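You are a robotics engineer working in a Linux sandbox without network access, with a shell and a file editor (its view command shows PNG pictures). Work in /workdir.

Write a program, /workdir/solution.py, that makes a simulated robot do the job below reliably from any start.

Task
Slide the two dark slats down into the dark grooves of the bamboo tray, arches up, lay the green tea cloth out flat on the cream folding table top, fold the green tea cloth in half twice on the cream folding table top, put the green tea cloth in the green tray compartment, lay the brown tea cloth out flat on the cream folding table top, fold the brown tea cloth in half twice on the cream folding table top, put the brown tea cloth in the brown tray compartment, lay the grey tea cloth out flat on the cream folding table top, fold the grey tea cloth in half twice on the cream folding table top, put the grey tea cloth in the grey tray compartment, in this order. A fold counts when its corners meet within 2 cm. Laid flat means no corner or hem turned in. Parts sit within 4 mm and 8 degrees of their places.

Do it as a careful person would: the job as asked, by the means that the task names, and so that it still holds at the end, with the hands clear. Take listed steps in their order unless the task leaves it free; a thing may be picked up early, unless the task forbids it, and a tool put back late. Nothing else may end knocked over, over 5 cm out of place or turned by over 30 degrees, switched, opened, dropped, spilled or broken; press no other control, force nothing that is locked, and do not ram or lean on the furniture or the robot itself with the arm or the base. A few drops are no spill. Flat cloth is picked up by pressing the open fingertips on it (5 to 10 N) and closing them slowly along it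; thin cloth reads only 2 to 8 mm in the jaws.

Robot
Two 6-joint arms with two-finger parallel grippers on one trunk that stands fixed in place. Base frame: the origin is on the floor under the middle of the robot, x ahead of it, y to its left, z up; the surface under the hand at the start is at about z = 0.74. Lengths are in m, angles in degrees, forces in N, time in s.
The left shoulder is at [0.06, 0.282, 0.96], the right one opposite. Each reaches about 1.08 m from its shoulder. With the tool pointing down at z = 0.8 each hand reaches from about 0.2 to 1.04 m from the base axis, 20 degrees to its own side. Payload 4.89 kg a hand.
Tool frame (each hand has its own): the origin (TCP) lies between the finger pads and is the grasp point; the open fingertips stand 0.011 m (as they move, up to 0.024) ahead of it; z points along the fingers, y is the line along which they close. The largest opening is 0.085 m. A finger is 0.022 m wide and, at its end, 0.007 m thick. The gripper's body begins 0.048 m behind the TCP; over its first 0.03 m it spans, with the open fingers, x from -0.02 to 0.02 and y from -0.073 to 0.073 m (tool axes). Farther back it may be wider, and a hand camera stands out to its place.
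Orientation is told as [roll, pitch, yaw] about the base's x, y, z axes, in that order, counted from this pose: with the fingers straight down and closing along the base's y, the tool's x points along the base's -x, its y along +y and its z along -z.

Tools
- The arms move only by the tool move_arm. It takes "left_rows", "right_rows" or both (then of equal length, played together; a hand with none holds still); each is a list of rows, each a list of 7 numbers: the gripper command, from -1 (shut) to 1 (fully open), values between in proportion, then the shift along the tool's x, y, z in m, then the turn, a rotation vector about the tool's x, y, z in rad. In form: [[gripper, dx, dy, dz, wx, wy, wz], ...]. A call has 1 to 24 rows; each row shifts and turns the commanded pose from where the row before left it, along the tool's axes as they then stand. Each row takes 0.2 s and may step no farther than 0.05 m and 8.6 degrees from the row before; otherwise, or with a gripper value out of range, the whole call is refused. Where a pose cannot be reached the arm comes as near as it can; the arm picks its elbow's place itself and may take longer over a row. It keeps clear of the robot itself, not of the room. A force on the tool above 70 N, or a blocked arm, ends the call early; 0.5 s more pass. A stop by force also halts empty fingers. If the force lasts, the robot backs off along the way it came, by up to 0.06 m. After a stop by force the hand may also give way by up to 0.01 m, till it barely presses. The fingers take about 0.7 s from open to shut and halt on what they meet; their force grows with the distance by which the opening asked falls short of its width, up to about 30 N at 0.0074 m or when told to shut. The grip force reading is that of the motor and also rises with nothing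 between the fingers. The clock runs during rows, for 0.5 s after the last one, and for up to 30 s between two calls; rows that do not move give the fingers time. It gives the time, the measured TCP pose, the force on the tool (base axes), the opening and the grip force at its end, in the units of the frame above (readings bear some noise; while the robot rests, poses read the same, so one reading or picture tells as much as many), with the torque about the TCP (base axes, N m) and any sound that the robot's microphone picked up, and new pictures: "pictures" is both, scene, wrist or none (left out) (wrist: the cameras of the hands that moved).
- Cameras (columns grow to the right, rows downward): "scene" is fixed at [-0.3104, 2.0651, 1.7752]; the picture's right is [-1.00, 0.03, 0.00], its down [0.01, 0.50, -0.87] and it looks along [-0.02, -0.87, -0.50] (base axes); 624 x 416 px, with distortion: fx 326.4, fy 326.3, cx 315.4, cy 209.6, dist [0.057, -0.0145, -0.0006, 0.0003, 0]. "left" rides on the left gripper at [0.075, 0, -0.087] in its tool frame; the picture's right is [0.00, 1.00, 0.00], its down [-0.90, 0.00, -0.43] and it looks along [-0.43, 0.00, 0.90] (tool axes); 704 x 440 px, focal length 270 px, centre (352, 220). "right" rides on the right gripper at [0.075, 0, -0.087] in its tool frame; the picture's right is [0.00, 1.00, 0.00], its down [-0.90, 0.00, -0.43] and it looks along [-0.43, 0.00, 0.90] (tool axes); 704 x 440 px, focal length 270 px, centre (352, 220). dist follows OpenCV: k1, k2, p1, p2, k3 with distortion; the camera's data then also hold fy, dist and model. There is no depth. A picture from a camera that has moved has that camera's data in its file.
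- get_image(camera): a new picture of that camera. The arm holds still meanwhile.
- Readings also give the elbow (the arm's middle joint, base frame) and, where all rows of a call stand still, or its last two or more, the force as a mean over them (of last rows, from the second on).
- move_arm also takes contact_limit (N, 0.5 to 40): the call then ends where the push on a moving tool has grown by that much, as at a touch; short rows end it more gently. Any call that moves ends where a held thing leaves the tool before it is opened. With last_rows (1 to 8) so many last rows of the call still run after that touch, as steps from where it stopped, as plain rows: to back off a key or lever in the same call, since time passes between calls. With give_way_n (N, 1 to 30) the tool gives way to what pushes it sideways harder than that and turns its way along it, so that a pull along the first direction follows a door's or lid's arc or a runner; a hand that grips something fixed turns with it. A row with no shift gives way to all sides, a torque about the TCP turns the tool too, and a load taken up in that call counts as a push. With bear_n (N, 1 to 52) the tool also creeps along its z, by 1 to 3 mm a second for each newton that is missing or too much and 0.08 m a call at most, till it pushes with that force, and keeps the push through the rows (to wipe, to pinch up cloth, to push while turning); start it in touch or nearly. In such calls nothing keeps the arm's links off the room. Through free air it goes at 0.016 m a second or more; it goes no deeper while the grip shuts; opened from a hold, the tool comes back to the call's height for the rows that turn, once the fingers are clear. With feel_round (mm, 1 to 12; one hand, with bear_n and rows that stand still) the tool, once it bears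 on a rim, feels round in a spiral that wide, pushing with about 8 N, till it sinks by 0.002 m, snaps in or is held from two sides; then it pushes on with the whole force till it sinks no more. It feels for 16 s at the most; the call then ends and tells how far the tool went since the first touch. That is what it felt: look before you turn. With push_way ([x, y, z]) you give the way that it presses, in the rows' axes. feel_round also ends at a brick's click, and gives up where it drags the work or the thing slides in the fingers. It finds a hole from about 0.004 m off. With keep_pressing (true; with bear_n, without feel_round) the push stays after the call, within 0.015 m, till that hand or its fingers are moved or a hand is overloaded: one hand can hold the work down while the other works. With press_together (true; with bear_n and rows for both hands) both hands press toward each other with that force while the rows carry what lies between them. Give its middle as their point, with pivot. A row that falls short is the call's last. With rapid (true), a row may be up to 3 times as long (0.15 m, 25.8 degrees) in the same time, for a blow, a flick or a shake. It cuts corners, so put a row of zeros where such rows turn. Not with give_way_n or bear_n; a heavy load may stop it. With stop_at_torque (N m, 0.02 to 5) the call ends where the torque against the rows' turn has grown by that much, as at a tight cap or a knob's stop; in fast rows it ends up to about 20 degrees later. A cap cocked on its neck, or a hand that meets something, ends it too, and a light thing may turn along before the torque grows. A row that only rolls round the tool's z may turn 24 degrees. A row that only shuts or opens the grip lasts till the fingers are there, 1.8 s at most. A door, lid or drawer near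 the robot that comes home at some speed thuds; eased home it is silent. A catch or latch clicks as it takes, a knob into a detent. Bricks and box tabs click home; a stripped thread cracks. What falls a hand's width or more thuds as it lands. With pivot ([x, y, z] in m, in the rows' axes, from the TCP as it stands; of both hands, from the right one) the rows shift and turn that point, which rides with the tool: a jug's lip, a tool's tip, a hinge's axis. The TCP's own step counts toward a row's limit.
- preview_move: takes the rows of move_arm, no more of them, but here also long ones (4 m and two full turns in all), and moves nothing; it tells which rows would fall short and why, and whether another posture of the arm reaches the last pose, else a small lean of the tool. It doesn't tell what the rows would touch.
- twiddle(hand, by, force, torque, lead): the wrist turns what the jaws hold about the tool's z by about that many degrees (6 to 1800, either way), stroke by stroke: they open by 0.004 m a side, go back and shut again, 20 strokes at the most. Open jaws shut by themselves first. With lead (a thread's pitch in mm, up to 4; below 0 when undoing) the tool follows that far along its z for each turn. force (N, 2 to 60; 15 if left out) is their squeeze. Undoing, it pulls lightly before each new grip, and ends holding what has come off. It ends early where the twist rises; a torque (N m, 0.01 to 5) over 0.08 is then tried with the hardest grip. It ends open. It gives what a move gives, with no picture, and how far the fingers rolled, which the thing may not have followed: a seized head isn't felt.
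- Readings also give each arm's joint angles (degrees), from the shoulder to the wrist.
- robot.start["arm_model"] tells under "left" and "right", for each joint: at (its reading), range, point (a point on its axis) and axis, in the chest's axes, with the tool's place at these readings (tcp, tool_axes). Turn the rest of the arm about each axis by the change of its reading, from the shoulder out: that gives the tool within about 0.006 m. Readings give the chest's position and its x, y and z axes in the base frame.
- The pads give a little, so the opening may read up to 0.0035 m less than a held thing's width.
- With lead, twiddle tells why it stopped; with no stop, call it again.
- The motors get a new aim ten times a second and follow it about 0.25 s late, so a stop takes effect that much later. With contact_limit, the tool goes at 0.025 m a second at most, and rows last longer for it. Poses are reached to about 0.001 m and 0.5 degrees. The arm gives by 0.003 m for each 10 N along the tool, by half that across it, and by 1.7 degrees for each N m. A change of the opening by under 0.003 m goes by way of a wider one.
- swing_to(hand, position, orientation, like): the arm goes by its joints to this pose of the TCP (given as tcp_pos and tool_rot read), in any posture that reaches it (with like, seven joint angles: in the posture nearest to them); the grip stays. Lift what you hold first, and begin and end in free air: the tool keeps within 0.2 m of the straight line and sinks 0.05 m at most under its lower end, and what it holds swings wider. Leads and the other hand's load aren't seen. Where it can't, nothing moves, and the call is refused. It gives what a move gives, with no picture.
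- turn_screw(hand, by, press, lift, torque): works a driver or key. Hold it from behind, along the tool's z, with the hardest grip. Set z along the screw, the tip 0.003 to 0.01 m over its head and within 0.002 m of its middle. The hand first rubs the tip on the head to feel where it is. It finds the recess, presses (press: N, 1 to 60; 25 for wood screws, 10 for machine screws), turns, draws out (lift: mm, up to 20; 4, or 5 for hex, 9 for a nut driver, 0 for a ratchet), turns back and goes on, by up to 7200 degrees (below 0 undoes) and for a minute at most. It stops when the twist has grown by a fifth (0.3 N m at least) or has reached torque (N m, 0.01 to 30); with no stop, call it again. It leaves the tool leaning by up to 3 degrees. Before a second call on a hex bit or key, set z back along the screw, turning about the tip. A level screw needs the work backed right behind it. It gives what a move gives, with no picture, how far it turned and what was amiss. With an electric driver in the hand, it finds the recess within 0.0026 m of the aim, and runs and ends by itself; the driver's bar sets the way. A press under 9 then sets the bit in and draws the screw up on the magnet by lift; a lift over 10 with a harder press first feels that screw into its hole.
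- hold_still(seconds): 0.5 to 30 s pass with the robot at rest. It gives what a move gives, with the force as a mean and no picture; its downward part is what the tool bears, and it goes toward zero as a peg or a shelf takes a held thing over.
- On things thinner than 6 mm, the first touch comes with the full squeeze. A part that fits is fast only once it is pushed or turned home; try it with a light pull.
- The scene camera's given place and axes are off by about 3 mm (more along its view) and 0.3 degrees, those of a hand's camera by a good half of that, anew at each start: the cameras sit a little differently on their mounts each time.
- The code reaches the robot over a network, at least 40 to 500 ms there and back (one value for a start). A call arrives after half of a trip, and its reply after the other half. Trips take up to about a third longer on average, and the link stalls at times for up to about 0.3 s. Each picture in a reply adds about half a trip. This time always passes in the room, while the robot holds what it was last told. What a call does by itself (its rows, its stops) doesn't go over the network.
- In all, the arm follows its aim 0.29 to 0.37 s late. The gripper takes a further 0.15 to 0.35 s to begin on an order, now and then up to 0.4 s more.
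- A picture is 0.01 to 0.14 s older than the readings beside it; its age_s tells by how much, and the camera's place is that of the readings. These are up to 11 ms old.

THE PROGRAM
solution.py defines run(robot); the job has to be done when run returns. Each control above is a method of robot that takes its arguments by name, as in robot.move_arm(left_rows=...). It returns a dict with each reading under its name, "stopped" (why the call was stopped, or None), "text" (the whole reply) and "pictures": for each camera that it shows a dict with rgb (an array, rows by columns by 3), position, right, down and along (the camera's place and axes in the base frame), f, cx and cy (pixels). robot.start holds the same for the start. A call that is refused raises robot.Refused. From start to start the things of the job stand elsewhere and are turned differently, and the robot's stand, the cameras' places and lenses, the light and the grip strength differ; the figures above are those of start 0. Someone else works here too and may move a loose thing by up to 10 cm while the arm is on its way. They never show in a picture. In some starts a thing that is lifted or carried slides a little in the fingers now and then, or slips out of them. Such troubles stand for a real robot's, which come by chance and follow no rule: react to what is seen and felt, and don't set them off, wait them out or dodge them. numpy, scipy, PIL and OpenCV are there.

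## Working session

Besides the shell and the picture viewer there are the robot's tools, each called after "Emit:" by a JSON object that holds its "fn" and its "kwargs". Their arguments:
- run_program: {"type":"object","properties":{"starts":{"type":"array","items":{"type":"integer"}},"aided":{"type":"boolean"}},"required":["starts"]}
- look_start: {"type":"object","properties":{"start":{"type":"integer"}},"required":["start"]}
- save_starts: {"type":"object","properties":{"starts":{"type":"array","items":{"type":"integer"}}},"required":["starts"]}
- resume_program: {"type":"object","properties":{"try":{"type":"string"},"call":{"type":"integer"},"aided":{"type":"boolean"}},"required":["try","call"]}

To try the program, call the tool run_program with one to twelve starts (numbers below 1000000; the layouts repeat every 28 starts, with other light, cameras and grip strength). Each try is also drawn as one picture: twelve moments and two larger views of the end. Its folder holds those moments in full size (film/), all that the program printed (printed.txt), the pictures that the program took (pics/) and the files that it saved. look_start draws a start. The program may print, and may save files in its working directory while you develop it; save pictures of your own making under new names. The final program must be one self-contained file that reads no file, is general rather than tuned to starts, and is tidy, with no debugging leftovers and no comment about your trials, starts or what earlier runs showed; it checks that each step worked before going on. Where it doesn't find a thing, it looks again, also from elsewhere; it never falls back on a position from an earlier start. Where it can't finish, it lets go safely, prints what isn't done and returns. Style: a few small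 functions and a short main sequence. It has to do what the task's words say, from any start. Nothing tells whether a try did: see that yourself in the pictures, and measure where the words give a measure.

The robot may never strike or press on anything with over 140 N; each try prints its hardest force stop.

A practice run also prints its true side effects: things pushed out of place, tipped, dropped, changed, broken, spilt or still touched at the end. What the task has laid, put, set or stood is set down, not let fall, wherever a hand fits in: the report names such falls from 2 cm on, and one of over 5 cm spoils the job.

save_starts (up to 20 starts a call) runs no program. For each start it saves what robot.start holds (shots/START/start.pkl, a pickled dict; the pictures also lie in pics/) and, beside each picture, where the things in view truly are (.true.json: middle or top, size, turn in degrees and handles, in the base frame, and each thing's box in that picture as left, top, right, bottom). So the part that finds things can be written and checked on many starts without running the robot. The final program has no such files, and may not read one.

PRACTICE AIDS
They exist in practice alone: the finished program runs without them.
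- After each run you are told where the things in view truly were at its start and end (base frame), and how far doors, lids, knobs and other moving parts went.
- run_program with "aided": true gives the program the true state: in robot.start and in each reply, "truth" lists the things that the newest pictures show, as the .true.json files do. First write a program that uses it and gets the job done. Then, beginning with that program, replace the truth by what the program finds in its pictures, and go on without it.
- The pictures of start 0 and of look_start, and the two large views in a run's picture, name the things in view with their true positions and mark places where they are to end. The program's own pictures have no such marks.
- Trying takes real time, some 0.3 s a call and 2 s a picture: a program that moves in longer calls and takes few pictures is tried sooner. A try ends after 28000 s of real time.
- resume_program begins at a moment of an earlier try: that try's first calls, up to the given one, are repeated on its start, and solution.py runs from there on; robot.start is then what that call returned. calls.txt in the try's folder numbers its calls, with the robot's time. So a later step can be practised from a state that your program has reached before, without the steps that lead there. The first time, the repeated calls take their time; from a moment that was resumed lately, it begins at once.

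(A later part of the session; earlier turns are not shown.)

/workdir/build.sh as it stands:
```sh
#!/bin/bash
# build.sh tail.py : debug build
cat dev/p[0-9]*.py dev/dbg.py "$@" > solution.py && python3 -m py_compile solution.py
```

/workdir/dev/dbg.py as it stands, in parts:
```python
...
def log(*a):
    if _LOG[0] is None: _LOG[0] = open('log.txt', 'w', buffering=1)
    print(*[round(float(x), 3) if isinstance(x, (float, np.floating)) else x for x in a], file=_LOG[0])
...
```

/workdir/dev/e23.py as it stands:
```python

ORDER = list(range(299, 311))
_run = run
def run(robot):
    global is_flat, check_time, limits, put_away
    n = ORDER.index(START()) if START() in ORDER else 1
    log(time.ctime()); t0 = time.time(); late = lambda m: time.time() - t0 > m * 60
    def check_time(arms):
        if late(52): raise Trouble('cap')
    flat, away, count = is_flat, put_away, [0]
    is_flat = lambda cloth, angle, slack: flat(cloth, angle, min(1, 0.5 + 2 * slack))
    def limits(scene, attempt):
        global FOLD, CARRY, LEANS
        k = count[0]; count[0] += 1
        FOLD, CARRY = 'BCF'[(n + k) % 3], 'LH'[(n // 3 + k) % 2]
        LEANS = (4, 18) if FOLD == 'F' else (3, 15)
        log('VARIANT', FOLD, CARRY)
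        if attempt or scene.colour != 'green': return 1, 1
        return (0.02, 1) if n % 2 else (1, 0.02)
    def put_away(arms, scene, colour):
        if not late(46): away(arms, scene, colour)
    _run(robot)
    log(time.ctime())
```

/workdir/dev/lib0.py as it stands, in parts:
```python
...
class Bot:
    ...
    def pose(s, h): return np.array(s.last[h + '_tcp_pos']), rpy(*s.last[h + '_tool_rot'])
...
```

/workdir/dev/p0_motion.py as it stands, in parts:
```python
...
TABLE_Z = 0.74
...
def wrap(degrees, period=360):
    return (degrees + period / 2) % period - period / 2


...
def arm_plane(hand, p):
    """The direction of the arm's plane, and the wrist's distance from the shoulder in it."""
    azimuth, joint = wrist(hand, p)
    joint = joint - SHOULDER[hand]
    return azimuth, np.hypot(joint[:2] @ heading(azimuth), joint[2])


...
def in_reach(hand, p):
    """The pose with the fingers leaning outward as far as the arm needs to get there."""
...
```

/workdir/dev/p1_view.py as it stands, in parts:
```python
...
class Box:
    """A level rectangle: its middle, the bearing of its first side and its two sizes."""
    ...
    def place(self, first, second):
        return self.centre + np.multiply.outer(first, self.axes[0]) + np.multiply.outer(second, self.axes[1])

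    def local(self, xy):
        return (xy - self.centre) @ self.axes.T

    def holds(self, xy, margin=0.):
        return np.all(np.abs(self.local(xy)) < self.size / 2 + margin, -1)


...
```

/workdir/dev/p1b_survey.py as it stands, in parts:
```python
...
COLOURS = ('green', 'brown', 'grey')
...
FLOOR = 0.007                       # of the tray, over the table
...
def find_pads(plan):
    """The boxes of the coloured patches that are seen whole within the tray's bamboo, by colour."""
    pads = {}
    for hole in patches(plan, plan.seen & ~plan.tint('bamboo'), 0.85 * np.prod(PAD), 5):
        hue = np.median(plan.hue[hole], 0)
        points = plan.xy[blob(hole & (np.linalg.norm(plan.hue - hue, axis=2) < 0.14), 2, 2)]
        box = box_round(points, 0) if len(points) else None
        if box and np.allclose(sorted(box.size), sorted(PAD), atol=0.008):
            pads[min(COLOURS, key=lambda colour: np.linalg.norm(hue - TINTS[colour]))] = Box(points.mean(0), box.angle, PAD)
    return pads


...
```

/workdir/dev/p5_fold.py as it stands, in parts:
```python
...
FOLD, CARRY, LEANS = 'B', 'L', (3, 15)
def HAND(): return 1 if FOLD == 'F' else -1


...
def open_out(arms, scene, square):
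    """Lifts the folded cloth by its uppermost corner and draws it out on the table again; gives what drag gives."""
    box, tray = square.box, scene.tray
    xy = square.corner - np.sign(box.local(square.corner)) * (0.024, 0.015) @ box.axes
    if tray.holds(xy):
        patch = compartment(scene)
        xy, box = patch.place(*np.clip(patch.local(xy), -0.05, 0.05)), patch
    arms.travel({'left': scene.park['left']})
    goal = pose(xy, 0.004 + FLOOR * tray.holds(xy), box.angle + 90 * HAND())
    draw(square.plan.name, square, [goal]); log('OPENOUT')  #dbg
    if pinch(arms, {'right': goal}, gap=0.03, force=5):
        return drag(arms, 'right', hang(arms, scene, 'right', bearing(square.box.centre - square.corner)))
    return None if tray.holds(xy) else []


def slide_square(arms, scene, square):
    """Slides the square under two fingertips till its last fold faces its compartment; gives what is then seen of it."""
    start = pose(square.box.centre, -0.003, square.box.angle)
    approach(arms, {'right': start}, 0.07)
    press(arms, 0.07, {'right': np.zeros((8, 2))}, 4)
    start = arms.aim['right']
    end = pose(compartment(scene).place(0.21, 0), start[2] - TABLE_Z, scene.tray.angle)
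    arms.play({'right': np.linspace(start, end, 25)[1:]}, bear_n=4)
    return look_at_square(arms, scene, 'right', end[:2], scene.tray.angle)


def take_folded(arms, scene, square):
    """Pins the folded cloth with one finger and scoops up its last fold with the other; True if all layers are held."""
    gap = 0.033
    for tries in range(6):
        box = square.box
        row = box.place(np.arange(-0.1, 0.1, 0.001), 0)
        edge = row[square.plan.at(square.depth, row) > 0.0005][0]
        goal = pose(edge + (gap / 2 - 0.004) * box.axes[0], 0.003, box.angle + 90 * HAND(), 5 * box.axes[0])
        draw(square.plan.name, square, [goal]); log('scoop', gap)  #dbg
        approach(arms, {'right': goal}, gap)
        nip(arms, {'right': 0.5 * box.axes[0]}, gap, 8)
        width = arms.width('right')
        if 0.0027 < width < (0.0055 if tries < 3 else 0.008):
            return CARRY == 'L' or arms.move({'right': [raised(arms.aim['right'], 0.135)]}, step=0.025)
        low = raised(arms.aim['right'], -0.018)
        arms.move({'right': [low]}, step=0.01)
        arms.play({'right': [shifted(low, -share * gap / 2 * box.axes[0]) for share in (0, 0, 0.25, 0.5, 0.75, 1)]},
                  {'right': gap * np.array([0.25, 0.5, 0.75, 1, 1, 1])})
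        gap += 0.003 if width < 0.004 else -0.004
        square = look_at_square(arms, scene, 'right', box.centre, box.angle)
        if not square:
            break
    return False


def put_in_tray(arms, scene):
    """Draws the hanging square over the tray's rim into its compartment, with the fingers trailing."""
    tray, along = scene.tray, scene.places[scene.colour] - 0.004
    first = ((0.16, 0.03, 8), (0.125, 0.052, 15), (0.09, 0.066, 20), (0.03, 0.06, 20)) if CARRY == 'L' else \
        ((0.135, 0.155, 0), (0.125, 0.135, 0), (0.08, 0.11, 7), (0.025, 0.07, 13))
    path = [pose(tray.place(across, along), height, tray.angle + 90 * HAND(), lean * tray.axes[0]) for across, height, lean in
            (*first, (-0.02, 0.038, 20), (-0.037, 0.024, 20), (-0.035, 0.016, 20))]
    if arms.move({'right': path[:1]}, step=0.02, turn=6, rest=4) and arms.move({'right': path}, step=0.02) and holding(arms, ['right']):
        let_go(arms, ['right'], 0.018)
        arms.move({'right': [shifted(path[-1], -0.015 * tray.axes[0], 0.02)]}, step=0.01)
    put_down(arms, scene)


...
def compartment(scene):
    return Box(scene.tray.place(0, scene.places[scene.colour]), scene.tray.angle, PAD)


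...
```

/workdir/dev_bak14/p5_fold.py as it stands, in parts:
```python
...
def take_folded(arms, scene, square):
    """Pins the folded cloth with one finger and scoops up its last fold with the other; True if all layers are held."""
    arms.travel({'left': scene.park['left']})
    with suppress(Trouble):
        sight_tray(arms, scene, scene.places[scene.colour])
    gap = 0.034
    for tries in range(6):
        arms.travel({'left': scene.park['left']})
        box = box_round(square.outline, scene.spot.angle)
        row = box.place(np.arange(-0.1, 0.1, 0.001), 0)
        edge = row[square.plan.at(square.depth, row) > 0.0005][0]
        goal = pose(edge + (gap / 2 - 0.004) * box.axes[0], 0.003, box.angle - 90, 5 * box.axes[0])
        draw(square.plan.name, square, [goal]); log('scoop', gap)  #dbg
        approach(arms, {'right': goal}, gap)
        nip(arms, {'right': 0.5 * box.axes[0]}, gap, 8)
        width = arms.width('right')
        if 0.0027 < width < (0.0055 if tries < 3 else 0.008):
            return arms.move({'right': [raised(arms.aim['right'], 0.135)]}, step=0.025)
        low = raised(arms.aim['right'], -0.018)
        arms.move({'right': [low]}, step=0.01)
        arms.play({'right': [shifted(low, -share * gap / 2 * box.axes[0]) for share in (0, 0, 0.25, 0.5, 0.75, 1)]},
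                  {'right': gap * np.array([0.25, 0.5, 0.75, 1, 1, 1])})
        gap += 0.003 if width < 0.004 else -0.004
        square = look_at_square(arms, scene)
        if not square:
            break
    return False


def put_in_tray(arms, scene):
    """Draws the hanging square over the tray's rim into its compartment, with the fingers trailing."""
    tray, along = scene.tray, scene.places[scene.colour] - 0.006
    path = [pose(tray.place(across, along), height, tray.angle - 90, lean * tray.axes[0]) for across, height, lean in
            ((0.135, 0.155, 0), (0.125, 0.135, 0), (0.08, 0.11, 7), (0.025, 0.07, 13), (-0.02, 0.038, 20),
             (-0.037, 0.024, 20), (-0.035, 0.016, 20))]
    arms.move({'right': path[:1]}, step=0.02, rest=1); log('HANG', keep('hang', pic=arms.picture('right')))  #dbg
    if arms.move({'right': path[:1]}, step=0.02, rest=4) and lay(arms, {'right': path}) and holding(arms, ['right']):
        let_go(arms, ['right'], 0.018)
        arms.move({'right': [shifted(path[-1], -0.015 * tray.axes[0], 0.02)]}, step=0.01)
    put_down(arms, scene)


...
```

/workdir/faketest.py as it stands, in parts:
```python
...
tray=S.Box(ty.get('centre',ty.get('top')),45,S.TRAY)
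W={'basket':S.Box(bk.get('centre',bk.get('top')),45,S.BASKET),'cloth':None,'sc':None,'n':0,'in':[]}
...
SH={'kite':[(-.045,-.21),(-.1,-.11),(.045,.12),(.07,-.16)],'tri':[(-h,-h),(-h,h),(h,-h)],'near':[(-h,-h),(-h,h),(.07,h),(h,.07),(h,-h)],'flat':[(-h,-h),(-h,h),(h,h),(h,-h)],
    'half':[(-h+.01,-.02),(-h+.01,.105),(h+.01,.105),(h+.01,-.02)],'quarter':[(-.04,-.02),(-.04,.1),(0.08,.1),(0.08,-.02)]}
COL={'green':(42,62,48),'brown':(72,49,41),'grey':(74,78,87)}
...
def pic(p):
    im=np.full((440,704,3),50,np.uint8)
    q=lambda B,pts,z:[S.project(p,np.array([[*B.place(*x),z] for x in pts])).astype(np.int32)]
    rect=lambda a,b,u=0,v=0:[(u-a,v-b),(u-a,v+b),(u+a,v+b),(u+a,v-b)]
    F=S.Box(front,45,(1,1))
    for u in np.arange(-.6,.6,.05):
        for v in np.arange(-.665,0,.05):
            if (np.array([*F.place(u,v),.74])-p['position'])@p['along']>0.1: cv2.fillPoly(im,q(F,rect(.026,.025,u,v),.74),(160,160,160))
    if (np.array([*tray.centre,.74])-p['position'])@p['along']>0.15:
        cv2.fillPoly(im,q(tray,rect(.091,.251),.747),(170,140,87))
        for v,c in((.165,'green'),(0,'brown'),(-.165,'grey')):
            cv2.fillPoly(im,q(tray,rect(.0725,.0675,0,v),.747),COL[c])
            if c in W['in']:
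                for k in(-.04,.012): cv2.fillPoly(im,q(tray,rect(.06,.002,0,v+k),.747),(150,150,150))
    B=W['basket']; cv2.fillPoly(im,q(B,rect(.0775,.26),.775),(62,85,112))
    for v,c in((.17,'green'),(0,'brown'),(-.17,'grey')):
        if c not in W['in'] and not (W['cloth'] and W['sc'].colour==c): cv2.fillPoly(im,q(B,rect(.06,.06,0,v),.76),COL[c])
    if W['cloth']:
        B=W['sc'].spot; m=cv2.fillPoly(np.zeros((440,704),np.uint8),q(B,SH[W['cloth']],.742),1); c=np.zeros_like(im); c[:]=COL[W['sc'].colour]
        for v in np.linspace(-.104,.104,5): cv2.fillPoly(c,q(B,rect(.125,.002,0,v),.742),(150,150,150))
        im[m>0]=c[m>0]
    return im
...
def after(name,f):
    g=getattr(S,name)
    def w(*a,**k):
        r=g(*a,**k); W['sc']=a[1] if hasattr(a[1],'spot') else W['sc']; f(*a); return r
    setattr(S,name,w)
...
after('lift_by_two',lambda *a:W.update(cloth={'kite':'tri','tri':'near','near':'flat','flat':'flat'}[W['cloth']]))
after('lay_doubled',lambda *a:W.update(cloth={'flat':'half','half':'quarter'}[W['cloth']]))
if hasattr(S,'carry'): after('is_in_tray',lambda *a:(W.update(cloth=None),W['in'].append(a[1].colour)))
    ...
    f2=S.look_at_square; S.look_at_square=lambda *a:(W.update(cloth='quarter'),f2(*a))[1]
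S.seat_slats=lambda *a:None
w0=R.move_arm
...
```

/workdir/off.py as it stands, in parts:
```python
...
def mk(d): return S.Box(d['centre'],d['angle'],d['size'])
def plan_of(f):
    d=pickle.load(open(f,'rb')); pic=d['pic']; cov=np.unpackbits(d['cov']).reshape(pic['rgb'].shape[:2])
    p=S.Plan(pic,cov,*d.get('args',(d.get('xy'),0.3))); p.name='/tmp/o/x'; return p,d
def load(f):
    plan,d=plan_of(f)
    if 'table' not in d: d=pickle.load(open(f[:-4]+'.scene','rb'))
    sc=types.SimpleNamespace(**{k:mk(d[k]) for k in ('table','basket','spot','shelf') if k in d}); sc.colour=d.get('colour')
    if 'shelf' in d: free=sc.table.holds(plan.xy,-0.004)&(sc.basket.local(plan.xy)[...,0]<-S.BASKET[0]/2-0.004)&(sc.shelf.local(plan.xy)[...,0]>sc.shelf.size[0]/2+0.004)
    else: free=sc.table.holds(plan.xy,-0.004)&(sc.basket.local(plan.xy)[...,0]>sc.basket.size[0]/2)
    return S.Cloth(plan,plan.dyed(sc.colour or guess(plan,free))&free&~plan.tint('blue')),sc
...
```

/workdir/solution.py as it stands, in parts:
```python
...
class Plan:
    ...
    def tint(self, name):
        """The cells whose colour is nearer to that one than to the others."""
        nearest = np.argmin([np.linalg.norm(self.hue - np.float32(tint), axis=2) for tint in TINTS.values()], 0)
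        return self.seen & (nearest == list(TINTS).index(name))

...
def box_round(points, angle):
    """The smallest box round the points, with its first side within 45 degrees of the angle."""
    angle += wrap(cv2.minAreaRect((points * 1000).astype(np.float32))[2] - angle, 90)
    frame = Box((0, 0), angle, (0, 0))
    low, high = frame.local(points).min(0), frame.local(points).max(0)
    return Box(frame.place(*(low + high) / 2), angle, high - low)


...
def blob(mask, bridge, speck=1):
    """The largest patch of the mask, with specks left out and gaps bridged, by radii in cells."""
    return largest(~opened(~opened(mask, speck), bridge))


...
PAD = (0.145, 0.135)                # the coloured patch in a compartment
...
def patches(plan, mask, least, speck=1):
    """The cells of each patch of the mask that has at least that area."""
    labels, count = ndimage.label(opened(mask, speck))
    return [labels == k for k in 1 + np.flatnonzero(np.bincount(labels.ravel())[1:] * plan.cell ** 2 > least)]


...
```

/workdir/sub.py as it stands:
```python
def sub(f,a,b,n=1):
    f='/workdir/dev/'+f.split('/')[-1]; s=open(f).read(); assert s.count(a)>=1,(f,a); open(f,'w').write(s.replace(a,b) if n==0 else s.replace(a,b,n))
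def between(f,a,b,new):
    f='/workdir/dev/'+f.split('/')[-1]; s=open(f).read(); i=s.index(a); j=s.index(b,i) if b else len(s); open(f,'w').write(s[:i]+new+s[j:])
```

```bash
cd /workdir; python3 - <<'E'
import off,numpy as np,cv2,glob
from solution import *
ims=[]
for f in ['runs/027_start290/k065_right.pkl','runs/027_start290/k066_right.pkl']+sorted(glob.glob('runs/027_start291/k05[5-6]_right.pkl')):
    plan,_=off.plan_of(f); print(f)
    m=plan.seen & ~plan.tint('bamboo')
    for hole in patches(plan, m, 0.85 * np.prod(PAD), 5):
        hue = np.median(plan.hue[hole], 0)
        points = plan.xy[blob(hole & (np.linalg.norm(plan.hue - hue, axis=2) < 0.14), 2, 2)]
        print(hole.sum(),hue,box_round(points,0).size if len(points) else None)
    im=plan.rgb.copy()*1.3; im[plan.tint('bamboo')]=(255,0,255); ims.append(cv2.resize(np.clip(im,0,255).astype(np.uint8)[...,::-1],(380,380)))
cv2.imwrite('v/a.jpg',np.hstack(ims))
E
```

```text
runs/027_start290/k065_right.pkl
27523 [-0.005 -0.005] [0.204 0.194]
43289 [ 0.13  -0.131] [0.135 0.017]
22726 [ 0.004 -0.   ] [0.15  0.195]
runs/027_start290/k066_right.pkl
216241 [-0.009  0.003] [0.629 0.629]
45575 [ 0.132 -0.134] [0.126 0.065]
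19314 [-0.334 -0.256] [0.061 0.134]
```

View /workdir/v/a.jpg

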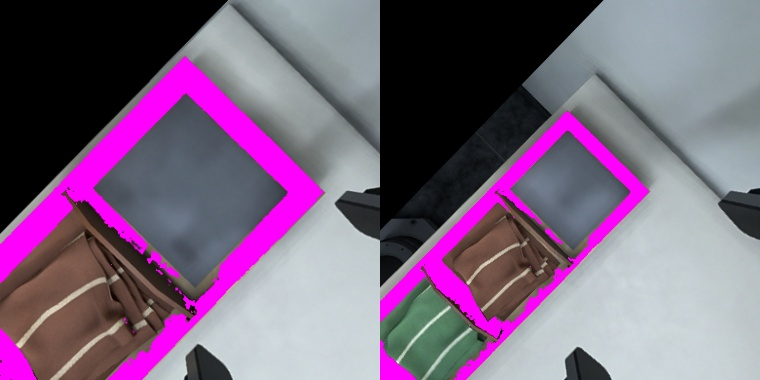

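```bash
cd /workdir; python3 - <<'E'
from sub import *
sub('p1b_survey.py','''    for hole in patches(plan, plan.seen & ~plan.tint('bamboo'), 0.85 * np.prod(PAD), 5):
''','''    masks = (*map(plan.tint, COLOURS), plan.seen & ~plan.tint('bamboo'))
    for hole in (hole for mask in masks for hole in patches(plan, mask, 0.85 * np.prod(PAD), 5)):
''')
s=open('faketest.py').read()
a=s.index("after('lay_doubled'"); b=s.index("S.seat_slats=")
s=s[:a]+'''def ld(A,g,line,new,*a):
    W['cloth']={'flat':'half','half':'quarter'}[W['cloth']]
    if W['cloth']=='quarter': SH['quarter']=[W['sc'].spot.local(new.place(*p)) for p in((0,-.06),(0,.06),(.12,.06),(.12,-.06))]
after('lay_doubled',ld)
after('put_in_tray',lambda *a:(W.update(cloth=None),W['in'].append(a[1].colour)))
after('fold_first',lambda *a:0)
after('open_out',lambda *a:(W.update(cloth='kite'),a[1].colour in W['in'] and W['in'].remove(a[1].colour)))
f2=S.look_at_square
def las(A,sc,hand,xy,angle):
    SH['quarter']=[sc.spot.local(xy)+p for p in((-.06,-.06),(-.06,.06),(.06,.06),(.06,-.06))]; return f2(A,sc,hand,xy,angle)
S.look_at_square=las
'''+s[b:]
s=s.replace("                for k in(-.04,.012): cv2.fillPoly(im,q(tray,rect(.06,.002,0,v+k),.747),(150,150,150))","""                cv2.fillPoly(im,q(tray,rect(.061,.061,0,v),.747),tuple(1.3*x for x in COL[c]))
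                for k in(-.012,.04): cv2.fillPoly(im,q(tray,rect(.002,.06,k,v),.747),(150,150,150))""")
open('faketest.py','w').write(s)
E
./build.sh dev/e23.py
for s in 299 300; do (mkdir -p /tmp/f/000_start$s; cd /tmp/f/000_start$s; rm -f *; python3 /workdir/faketest.py 14 2>&1 | tail -8; grep -E "ROOM|VARIANT|SPREAD|OPENOUT|PLACED|room|intray" log.txt | cut -c1-170 | head -50) > /tmp/f/out$s & done; wait; cat /tmp/f/out299 /tmp/f/out300
```

```text
The slats are seated and the three cloths lie folded in the tray.
  #51 t100 n12 3.3/0s L 0.664 0.318 h0.256 y-44 l0 w2.0 R 0.552 0.206 h0.256 y-44 l0 w2.0 ROOM -0.002
VARIANT B L
room 0.031 [np.True_, np.True_]
k016_left SPREAD 135 -1 38
k019_right SPREAD 45 -1 15
k020_right SPREAD 45 -1 7
k020_right intray 127.477 0.0
PLACED 267.9
  #177 t370 n12 3.3/0s L 0.664 0.319 h0.256 y-45 l0 w2.0 R 0.552 0.206 h0.256 y-45 l0 w2.0 ROOM -0.002
VARIANT C H
room 0.031 [np.True_, np.True_]
k032_left SPREAD 135 -1 38
k035_right SPREAD 45 -1 7
k035_right intray 127.424 0.0
PLACED 527.6
  #297 t631 n12 3.3/0s L 0.664 0.318 h0.256 y-44 l0 w2.0 R 0.552 0.206 h0.256 y-44 l0 w2.0 ROOM -0.002
VARIANT F L
room 0.039 [np.True_, np.True_]
k047_left SPREAD -45 1 13
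k051_right SPREAD 45 1 118
k052_right SPREAD 45 1 8
k052_right intray 125.264 0.0
PLACED 801.5
The slats are seated and the three cloths lie folded in the tray.
  #51 t100 n12 3.3/0s L 0.664 0.318 h0.256 y-44 l0 w2.0 R 0.552 0.206 h0.256 y-44 l0 w2.0 ROOM -0.002
VARIANT C L
room 0.031 [np.True_, np.True_]
k016_left SPREAD 135 -1 38
OPENOUT
  #136 t297 n12 3.3/0s L 0.664 0.318 h0.256 y-44 l0 w2.0 R 0.552 0.206 h0.256 y-44 l0 w2.0 ROOM -0.002
VARIANT F H
room 0.038 [np.True_, np.True_]
k025_left SPREAD -45 1 12
k028_right SPREAD 45 1 8
k028_right intray 127.477 0.0
PLACED 454.6
  #256 t557 n12 3.3/0s L 0.664 0.319 h0.256 y-45 l0 w2.0 R 0.552 0.206 h0.256 y-45 l0 w2.0 ROOM -0.002
VARIANT B L
room 0.031 [np.True_, np.True_]
k040_left SPREAD 135 -1 38
k043_right SPREAD 45 -1 41
k044_right SPREAD 45 -1 7
k044_right intray 127.424 0.0
PLACED 725.0
  #382 t828 n12 3.3/0s L 0.664 0.318 h0.256 y-44 l0 w2.0 R 0.552 0.206 h0.256 y-44 l0 w2.0 ROOM -0.002
VARIANT C H
room 0.032 [np.True_, np.True_]
k056_left SPREAD 135 -1 37
k059_right SPREAD 45 -1 7
k059_right intray 125.264 0.0
PLACED 988.2
```

```bash
cd /workdir; python3 - <<'E'
import off,glob,pickle,re,numpy as np
S=off.S
out=[]
for d in sorted(glob.glob('runs/02[0-7]_start*')):
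    f=sorted(glob.glob(d+'/*.scene'))
    try: m=re.findall(r'tray \d \[ *([-\d.]+) +([-\d.]+) *\] ([\d.]+)',open(d+'/log.txt').read())
    except: continue
    if f and m:
        s=pickle.load(open(f[0],'rb')); sp=off.mk(s['spot']); tray=S.Box(np.array(m[-1][:2],float)/1000,float(m[-1][2]),S.TRAY)
        far=tray.place(0.21,-0.165)
        out.append((*sp.local(far),S.arm_plane('right',S.pose(far,0,45))[1],S.arm_plane('right',S.pose(sp.place(-0.06,0.105),0.07,135))[1]))
out=np.array(out); print(len(out),out.min(0),out.max(0))
E
cp -r dev dev_bak15; df -h /workdir | tail -1
```

```text
57 [-0.069 -0.422  0.713  0.647] [-0.06  -0.322  0.814  0.723]
/dev/vda        252G  8.0G   74G  10% /
```

```bash
cd /workdir; python3 - <<'E'
from sub import *
f='p5_fold.py'
sub(f,"0.004 + FLOOR * tray.holds(xy), box.angle + 90 * HAND())","0.004 + FLOOR * tray.holds(xy), wrap(box.angle - 90, 180))")
sub(f,"0.003, box.angle + 90 * HAND(), 5 *","0.003, box.angle - 90, 5 *")
sub(f,"height, tray.angle + 90 * HAND(), lean","height, tray.angle - 90, lean")
sub(f,"end = pose(compartment(scene).place(0.21, 0), start[2] - TABLE_Z, scene.tray.angle)","end = in_reach('right', pose(compartment(scene).place(0.205, 0), start[2] - TABLE_Z, scene.tray.angle))")
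sub('e23.py',"        LEANS =","        if FOLD == 'F': CARRY = 'L'\n        LEANS =")
E
./build.sh dev/e23.py
for s in 301 300; do (mkdir -p /tmp/f/000_start$s; cd /tmp/f/000_start$s; rm -f *; python3 /workdir/faketest.py $((s-290)) 2>&1 | tail -8; grep -E "ROOM|VARIANT|OPENOUT|PLACED" log.txt | cut -c1-120 | head -50) > /tmp/f/out$s & done; wait; cat /tmp/f/out301 /tmp/f/out300
```

```text
The slats are seated and the three cloths lie folded in the tray.
  #60 t114 n12 3.3/0s L 0.601 0.310 h0.256 y-45 l0 w2.0 R 0.488 0.198 h0.256 y-45 l0 w2.0 ROOM -0.001
VARIANT F L
PLACED 282.7
  #186 t385 n12 3.3/0s L 0.601 0.310 h0.256 y-45 l0 w2.0 R 0.488 0.198 h0.256 y-45 l0 w2.0 ROOM -0.001
VARIANT B H
PLACED 542.8
  #307 t650 n12 3.3/0s L 0.600 0.310 h0.256 y-45 l0 w2.0 R 0.488 0.198 h0.256 y-45 l0 w2.0 ROOM -0.001
VARIANT C L
PLACED 819.1
The slats are seated and the three cloths lie folded in the tray.
VARIANT C L
OPENOUT
VARIANT F L
PLACED 476.5
VARIANT B L
PLACED 748.1
VARIANT C H
PLACED 1014.1
```

Emit:
{"fn": "run_program", "kwargs": {"starts": [299,300,301,302,303,304,305,306,307,308,309,310], "aided": true}}

```text
start 299: the program ran to its end; ended at 1002 s after 531 calls; force stops 0; side effects: none; picture: runs/028_start299/film.png
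truly, at the start (base frame, m): bamboo tray middle [0.651, -0.229, 0.756], turned -135.0 degrees; dark slat middle [0.401, 0.018, 0.761], turned -137.0 degrees; dark slat middle [0.451, -0.022, 0.765], turned -135.0 degrees; green tea cloth middle [0.763, 0.074, 0.758]; cream folding table top top [0.992, 0.152, 0.74], turned -135.0 degrees; green tray compartment top [0.534, -0.112, 0.747], turned -135.0 degrees; brown tea cloth middle [0.853, -0.075, 0.758]; brown tray compartment top [0.651, -0.229, 0.747], turned -135.0 degrees; grey tea cloth middle [0.944, -0.217, 0.761]; grey tray compartment top [0.767, -0.346, 0.747], turned -135.0 degrees; narrow basket middle [0.853, -0.069, 0.757], turned -148.0 degrees
truly, at the end (base frame, m): bamboo tray middle [0.652, -0.23, 0.756], turned -135.0 degrees; dark slat middle [0.711, -0.289, 0.768], turned -135.0 degrees; dark slat middle [0.595, -0.172, 0.768], turned 45.0 degrees; green tea cloth middle [0.548, -0.114, 0.754]; cream folding table top top [0.992, 0.152, 0.74], turned -135.0 degrees; green tray compartment top [0.535, -0.114, 0.747], turned -135.0 degrees; brown tea cloth middle [0.852, -0.077, 0.758]; brown tray compartment top [0.652, -0.23, 0.747], turned -135.0 degrees; grey tea cloth middle [0.943, -0.219, 0.761]; grey tray compartment top [0.769, -0.347, 0.747], turned -135.0 degrees; narrow basket middle [0.851, -0.071, 0.757], turned -148.0 degrees
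The slats are seated and the three cloths lie folded in the tray.

start 300: the program ran to its end; ended at 868 s after 433 calls; force stops 0; side effects: none; picture: runs/028_start300/film.png
truly, at the start (base frame, m): bamboo tray middle [0.564, -0.157, 0.756], turned -134.0 degrees; dark slat middle [0.348, 0.074, 0.765], turned -135.0 degrees; dark slat middle [0.376, 0.045, 0.765], turned -135.0 degrees; green tea cloth middle [0.595, 0.225, 0.758]; cream folding table top top [0.922, 0.223, 0.74], turned -135.0 degrees; green tray compartment top [0.445, -0.043, 0.747], turned -134.0 degrees; brown tea cloth middle [0.699, 0.085, 0.758]; brown tray compartment top [0.564, -0.157, 0.747], turned -134.0 degrees; grey tea cloth middle [0.804, -0.048, 0.761]; grey tray compartment top [0.684, -0.271, 0.747], turned -134.0 degrees; narrow basket middle [0.698, 0.091, 0.757], turned -143.0 degrees
truly, at the end (base frame, m): bamboo tray middle [0.566, -0.156, 0.756], turned -134.0 degrees; dark slat middle [0.506, -0.099, 0.768], turned -133.0 degrees; dark slat middle [0.626, -0.213, 0.768], turned -134.0 degrees; green tea cloth middle [0.447, -0.038, 0.753]; green tray compartment top [0.446, -0.042, 0.747], turned -134.0 degrees; brown tea cloth middle [0.576, -0.151, 0.752]; brown tray compartment top [0.566, -0.156, 0.747], turned -134.0 degrees; grey tea cloth middle [0.649, 0.168, 0.742]; grey tray compartment top [0.685, -0.27, 0.747], turned -134.0 degrees
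Stopped: cap. Not done: putting the grey cloth away, putting the basket back

start 301: the program ran to its end; ended at 896 s after 380 calls; force stops 0; side effects: none; picture: runs/028_start301/film.png
truly, at the start (base frame, m): bamboo tray middle [0.591, -0.176, 0.756], turned -135.0 degrees; dark slat middle [0.348, 0.074, 0.765], turned -135.0 degrees; dark slat middle [0.392, 0.016, 0.761], turned -139.0 degrees; green tea cloth middle [0.629, 0.249, 0.758]; cream folding table top top [0.922, 0.223, 0.74], turned -135.0 degrees; green tray compartment top [0.474, -0.06, 0.747], turned -135.0 degrees; brown tea cloth middle [0.728, 0.105, 0.758]; brown tray compartment top [0.591, -0.176, 0.747], turned -135.0 degrees; grey tea cloth middle [0.827, -0.031, 0.761]; grey tray compartment top [0.708, -0.292, 0.747], turned -135.0 degrees; narrow basket middle [0.727, 0.111, 0.757], turned -145.0 degrees
truly, at the end (base frame, m): bamboo tray middle [0.592, -0.175, 0.756], turned -135.0 degrees; dark slat middle [0.533, -0.116, 0.768], turned -134.0 degrees; dark slat middle [0.651, -0.233, 0.768], turned -135.0 degrees; green tea cloth middle [0.627, 0.158, 0.743]; cream folding table top top [0.922, 0.223, 0.74], turned -135.0 degrees; green tray compartment top [0.474, -0.059, 0.747], turned -135.0 degrees; brown tea cloth middle [0.938, 0.327, 0.758]; brown tray compartment top [0.592, -0.175, 0.747], turned -135.0 degrees; grey tea cloth middle [1.059, 0.209, 0.761]; grey tray compartment top [0.709, -0.291, 0.747], turned -135.0 degrees
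Stopped: cap. Not done: putting the green cloth away, putting the brown cloth away, putting the grey cloth away, putting the basket back

start 302: the program ran to its end; ended at 979 s after 446 calls; force stops 0; side effects: none; picture: runs/028_start302/film.png
truly, at the start (base frame, m): bamboo tray middle [0.632, -0.222, 0.756], turned -134.0 degrees; dark slat middle [0.419, 0.003, 0.765], turned -135.0 degrees; dark slat middle [0.447, -0.025, 0.765], turned -135.0 degrees; green tea cloth middle [0.706, 0.098, 0.758]; cream folding table top top [0.992, 0.152, 0.74], turned -135.0 degrees; green tray compartment top [0.515, -0.107, 0.747], turned -134.0 degrees; brown tea cloth middle [0.836, -0.018, 0.758]; brown tray compartment top [0.632, -0.222, 0.747], turned -134.0 degrees; grey tea cloth middle [0.966, -0.127, 0.761]; grey tray compartment top [0.75, -0.338, 0.747], turned -134.0 degrees; narrow basket middle [0.834, -0.013, 0.757], turned -131.0 degrees
truly, at the end (base frame, m): bamboo tray middle [0.634, -0.223, 0.756], turned -135.0 degrees; dark slat middle [0.576, -0.165, 0.768], turned -134.0 degrees; dark slat middle [0.694, -0.281, 0.768], turned -135.0 degrees; green tea cloth middle [0.517, -0.097, 0.753]; cream folding table top top [0.992, 0.152, 0.74], turned -135.0 degrees; green tray compartment top [0.517, -0.107, 0.747], turned -135.0 degrees; brown tea cloth middle [0.642, -0.223, 0.753]; brown tray compartment top [0.634, -0.223, 0.747], turned -135.0 degrees; grey tea cloth middle [0.958, -0.132, 0.761]; grey tray compartment top [0.752, -0.339, 0.747], turned -135.0 degrees; narrow basket middle [0.828, -0.016, 0.757], turned -132.0 degrees
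The slats are seated and the three cloths lie folded in the tray.

start 303: the program ran to its end; ended at 827 s after 393 calls; force stops 0; side effects: none; picture: runs/028_start303/film.png
truly, at the start (base frame, m): bamboo tray middle [0.663, -0.25, 0.756], turned -134.0 degrees; dark slat middle [0.419, 0.003, 0.765], turned -135.0 degrees; dark slat middle [0.447, -0.025, 0.765], turned -135.0 degrees; green tea cloth middle [0.683, 0.051, 0.758]; cream folding table top top [0.992, 0.152, 0.74], turned -135.0 degrees; green tray compartment top [0.544, -0.136, 0.747], turned -134.0 degrees; brown tea cloth middle [0.811, -0.067, 0.758]; brown tray compartment top [0.663, -0.25, 0.747], turned -134.0 degrees; grey tea cloth middle [0.939, -0.178, 0.761]; grey tray compartment top [0.782, -0.364, 0.747], turned -134.0 degrees; narrow basket middle [0.809, -0.062, 0.757], turned -132.0 degrees
truly, at the end (base frame, m): bamboo tray middle [0.666, -0.249, 0.756], turned -134.0 degrees; dark slat middle [0.606, -0.192, 0.768], turned -133.0 degrees; dark slat middle [0.726, -0.305, 0.768], turned -134.0 degrees; green tea cloth middle [0.697, 0.059, 0.742]; green tray compartment top [0.547, -0.135, 0.747], turned -134.0 degrees; brown tea cloth middle [1.014, 0.262, 0.758]; brown tray compartment top [0.666, -0.249, 0.747], turned -134.0 degrees; grey tea cloth middle [1.136, 0.145, 0.761]; grey tray compartment top [0.785, -0.363, 0.747], turned -134.0 degrees
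Stopped: cap. Not done: putting the green cloth away, putting the brown cloth away, putting the grey cloth away, putting the basket back

start 304: the program ran to its end; ended at 843 s after 397 calls; force stops 0; side effects: none; picture: runs/028_start304/film.png
truly, at the start (base frame, m): bamboo tray middle [0.592, -0.178, 0.756], turned -136.0 degrees; dark slat middle [0.342, 0.101, 0.761], turned -136.0 degrees; dark slat middle [0.376, 0.045, 0.765], turned -135.0 degrees; green tea cloth middle [0.623, 0.129, 0.758]; cream folding table top top [0.922, 0.223, 0.74], turned -135.0 degrees; green tray compartment top [0.478, -0.059, 0.747], turned -136.0 degrees; brown tea cloth middle [0.745, 0.004, 0.758]; brown tray compartment top [0.592, -0.178, 0.747], turned -136.0 degrees; grey tea cloth middle [0.867, -0.113, 0.761]; grey tray compartment top [0.707, -0.297, 0.747], turned -136.0 degrees; narrow basket middle [0.743, 0.01, 0.757], turned -135.0 degrees
truly, at the end (base frame, m): bamboo tray middle [0.594, -0.178, 0.756], turned -136.0 degrees; dark slat middle [0.536, -0.119, 0.768], turned -136.0 degrees; dark slat middle [0.651, -0.237, 0.768], turned -136.0 degrees; green tea cloth middle [0.486, -0.052, 0.753]; cream folding table top top [0.922, 0.223, 0.74], turned -135.0 degrees; green tray compartment top [0.479, -0.059, 0.747], turned -136.0 degrees; brown tea cloth middle [0.594, -0.182, 0.752]; brown tray compartment top [0.594, -0.178, 0.747], turned -136.0 degrees; grey tea cloth middle [0.592, 0.207, 0.751]; grey tray compartment top [0.709, -0.296, 0.747], turned -136.0 degrees
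Stopped: cap. Not done: putting the grey cloth away, putting the basket back

start 305: the program ran to its end; ended at 868 s after 415 calls; force stops 0; side effects: none; picture: runs/028_start305/film.png
truly, at the start (base frame, m): bamboo tray middle [0.657, -0.237, 0.756], turned -135.0 degrees; dark slat middle [0.398, 0.01, 0.761], turned -136.0 degrees; dark slat middle [0.447, -0.025, 0.765], turned -135.0 degrees; green tea cloth middle [0.711, 0.044, 0.758]; cream folding table top top [0.992, 0.152, 0.74], turned -135.0 degrees; green tray compartment top [0.54, -0.12, 0.747], turned -135.0 degrees; brown tea cloth middle [0.843, -0.071, 0.758]; brown tray compartment top [0.657, -0.237, 0.747], turned -135.0 degrees; grey tea cloth middle [0.974, -0.178, 0.761]; grey tray compartment top [0.773, -0.354, 0.747], turned -135.0 degrees; narrow basket middle [0.84, -0.065, 0.757], turned -130.0 degrees
truly, at the end (base frame, m): bamboo tray middle [0.658, -0.236, 0.756], turned -135.0 degrees; dark slat middle [0.6, -0.177, 0.768], turned -135.0 degrees; dark slat middle [0.716, -0.294, 0.768], turned -135.0 degrees; green tea cloth middle [0.713, 0.089, 0.745]; cream folding table top top [0.992, 0.152, 0.74], turned -135.0 degrees; green tray compartment top [0.541, -0.119, 0.747], turned -135.0 degrees; brown tea cloth middle [1.019, 0.259, 0.758]; brown tray compartment top [0.658, -0.236, 0.747], turned -135.0 degrees; grey tea cloth middle [1.138, 0.139, 0.761]; grey tray compartment top [0.774, -0.353, 0.747], turned -135.0 degrees
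Stopped: cap. Not done: putting the green cloth away, putting the brown cloth away, putting the grey cloth away, putting the basket back

start 306: the program ran to its end; ended at 972 s after 471 calls; force stops 0; side effects: none; picture: runs/028_start306/film.png
truly, at the start (base frame, m): bamboo tray middle [0.655, -0.249, 0.756], turned -135.0 degrees; dark slat middle [0.419, 0.003, 0.765], turned -135.0 degrees; dark slat middle [0.465, -0.04, 0.761], turned -134.0 degrees; green tea cloth middle [0.673, 0.108, 0.758]; cream folding table top top [0.992, 0.152, 0.74], turned -135.0 degrees; green tray compartment top [0.538, -0.133, 0.747], turned -135.0 degrees; brown tea cloth middle [0.802, -0.008, 0.758]; brown tray compartment top [0.655, -0.249, 0.747], turned -135.0 degrees; grey tea cloth middle [0.932, -0.117, 0.761]; grey tray compartment top [0.773, -0.365, 0.747], turned -135.0 degrees; narrow basket middle [0.8, -0.002, 0.757], turned -131.0 degrees
truly, at the end (base frame, m): bamboo tray middle [0.655, -0.248, 0.756], turned -134.0 degrees; dark slat middle [0.596, -0.19, 0.768], turned -134.0 degrees; dark slat middle [0.714, -0.305, 0.768], turned -134.0 degrees; green tea cloth middle [0.543, -0.13, 0.752]; cream folding table top top [0.992, 0.152, 0.74], turned -135.0 degrees; green tray compartment top [0.537, -0.132, 0.747], turned -134.0 degrees; brown tea cloth middle [0.665, -0.243, 0.754]; brown tray compartment top [0.655, -0.248, 0.747], turned -134.0 degrees; grey tea cloth middle [0.783, -0.359, 0.753]; grey tray compartment top [0.773, -0.363, 0.747], turned -134.0 degrees; narrow basket middle [0.797, -0.004, 0.757], turned -132.0 degrees
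The slats are seated and the three cloths lie folded in the tray.

start 307: the program ran to its end; ended at 765 s after 363 calls; force stops 0; side effects: none; picture: runs/028_start307/film.png
truly, at the start (base frame, m): bamboo tray middle [0.669, -0.193, 0.756], turned -134.0 degrees; dark slat middle [0.454, 0.038, 0.765], turned -135.0 degrees; dark slat middle [0.482, 0.01, 0.765], turned -135.0 degrees; green tea cloth middle [0.711, 0.117, 0.758]; cream folding table top top [1.028, 0.188, 0.74], turned -135.0 degrees; green tray compartment top [0.551, -0.078, 0.747], turned -134.0 degrees; brown tea cloth middle [0.837, -0.003, 0.758]; brown tray compartment top [0.669, -0.193, 0.747], turned -134.0 degrees; grey tea cloth middle [0.963, -0.116, 0.761]; grey tray compartment top [0.787, -0.309, 0.747], turned -134.0 degrees
truly, at the end (base frame, m): bamboo tray middle [0.67, -0.195, 0.756], turned -134.0 degrees; dark slat middle [0.612, -0.136, 0.768], turned -134.0 degrees; dark slat middle [0.73, -0.252, 0.768], turned -134.0 degrees; green tea cloth middle [0.743, 0.113, 0.743]; cream folding table top top [1.028, 0.188, 0.74], turned -135.0 degrees; green tray compartment top [0.552, -0.08, 0.747], turned -134.0 degrees; brown tea cloth middle [1.043, 0.292, 0.758]; brown tray compartment top [0.67, -0.195, 0.747], turned -134.0 degrees; grey tea cloth middle [1.165, 0.175, 0.761]; grey tray compartment top [0.789, -0.31, 0.747], turned -134.0 degrees
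Stopped: cap. Not done: putting the green cloth away, putting the brown cloth away, putting the grey cloth away, putting the basket back

start 308: the program ran to its end; ended at 872 s after 444 calls; force stops 0; side effects: none; picture: runs/028_start308/film.png
truly, at the start (base frame, m): bamboo tray middle [0.651, -0.229, 0.756], turned -135.0 degrees; dark slat middle [0.419, 0.003, 0.765], turned -135.0 degrees; dark slat middle [0.447, -0.025, 0.765], turned -135.0 degrees; green tea cloth middle [0.67, 0.042, 0.758]; cream folding table top top [0.992, 0.152, 0.74], turned -135.0 degrees; green tray compartment top [0.534, -0.112, 0.747], turned -135.0 degrees; brown tea cloth middle [0.787, -0.087, 0.758]; brown tray compartment top [0.651, -0.229, 0.747], turned -135.0 degrees; grey tea cloth middle [0.904, -0.209, 0.761]; grey tray compartment top [0.767, -0.346, 0.747], turned -135.0 degrees; narrow basket middle [0.785, -0.081, 0.757], turned -137.0 degrees
truly, at the end (base frame, m): bamboo tray middle [0.651, -0.228, 0.756], turned -135.0 degrees; dark slat middle [0.592, -0.171, 0.768], turned -135.0 degrees; dark slat middle [0.71, -0.286, 0.768], turned -135.0 degrees; green tea cloth middle [0.534, -0.116, 0.754]; cream folding table top top [0.992, 0.152, 0.74], turned -135.0 degrees; green tray compartment top [0.534, -0.112, 0.747], turned -135.0 degrees; brown tea cloth middle [0.658, -0.225, 0.752]; brown tray compartment top [0.651, -0.228, 0.747], turned -135.0 degrees; grey tea cloth middle [0.906, -0.212, 0.761]; grey tray compartment top [0.767, -0.344, 0.747], turned -135.0 degrees; narrow basket middle [0.787, -0.084, 0.757], turned -137.0 degrees
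The slats are seated and the three cloths lie folded in the tray.

start 309: the program ran to its end; ended at 863 s after 414 calls; force stops 0; side effects: none; picture: runs/028_start309/film.png
truly, at the start (base frame, m): bamboo tray middle [0.577, -0.172, 0.756], turned -134.0 degrees; dark slat middle [0.336, 0.093, 0.761], turned -137.0 degrees; dark slat middle [0.376, 0.045, 0.765], turned -135.0 degrees; green tea cloth middle [0.625, 0.111, 0.758]; cream folding table top top [0.922, 0.223, 0.74], turned -135.0 degrees; green tray compartment top [0.458, -0.057, 0.747], turned -134.0 degrees; brown tea cloth middle [0.766, 0.008, 0.758]; brown tray compartment top [0.577, -0.172, 0.747], turned -134.0 degrees; grey tea cloth middle [0.905, -0.088, 0.761]; grey tray compartment top [0.695, -0.287, 0.747], turned -134.0 degrees; narrow basket middle [0.763, 0.013, 0.757], turned -126.0 degrees
truly, at the end (base frame, m): bamboo tray middle [0.578, -0.172, 0.756], turned -134.0 degrees; dark slat middle [0.518, -0.115, 0.768], turned -134.0 degrees; dark slat middle [0.637, -0.229, 0.768], turned -134.0 degrees; green tea cloth middle [0.465, -0.054, 0.753]; cream folding table top top [0.922, 0.223, 0.74], turned -135.0 degrees; green tray compartment top [0.459, -0.057, 0.747], turned -134.0 degrees; brown tea cloth middle [0.582, -0.171, 0.753]; brown tray compartment top [0.578, -0.172, 0.747], turned -134.0 degrees; grey tea cloth middle [0.903, -0.091, 0.761]; grey tray compartment top [0.696, -0.286, 0.747], turned -134.0 degrees; narrow basket middle [0.762, 0.012, 0.757], turned -126.0 degrees
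The slats are seated and the three cloths lie folded in the tray.

start 310: the program ran to its end; ended at 834 s after 420 calls; force stops 0; side effects: none; picture: runs/028_start310/film.png
truly, at the start (base frame, m): bamboo tray middle [0.608, -0.208, 0.756], turned -135.0 degrees; dark slat middle [0.383, 0.038, 0.765], turned -135.0 degrees; dark slat middle [0.412, 0.01, 0.765], turned -135.0 degrees; green tea cloth middle [0.646, 0.032, 0.758]; cream folding table top top [0.957, 0.188, 0.74], turned -135.0 degrees; green tray compartment top [0.491, -0.092, 0.747], turned -135.0 degrees; brown tea cloth middle [0.784, -0.073, 0.758]; brown tray compartment top [0.608, -0.208, 0.747], turned -135.0 degrees; grey tea cloth middle [0.922, -0.172, 0.761]; grey tray compartment top [0.725, -0.325, 0.747], turned -135.0 degrees; narrow basket middle [0.781, -0.068, 0.757], turned -127.0 degrees
truly, at the end (base frame, m): bamboo tray middle [0.608, -0.208, 0.756], turned -135.0 degrees; dark slat middle [0.55, -0.15, 0.768], turned -135.0 degrees; dark slat middle [0.667, -0.267, 0.768], turned -135.0 degrees; green tea cloth middle [0.492, -0.087, 0.752]; green tray compartment top [0.491, -0.092, 0.747], turned -135.0 degrees; brown tea cloth middle [0.616, -0.201, 0.752]; brown tray compartment top [0.608, -0.208, 0.747], turned -135.0 degrees; grey tea cloth middle [0.663, 0.12, 0.748]; grey tray compartment top [0.725, -0.325, 0.747], turned -135.0 degrees
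Stopped: cap. Not done: putting the grey cloth away, putting the basket back
```

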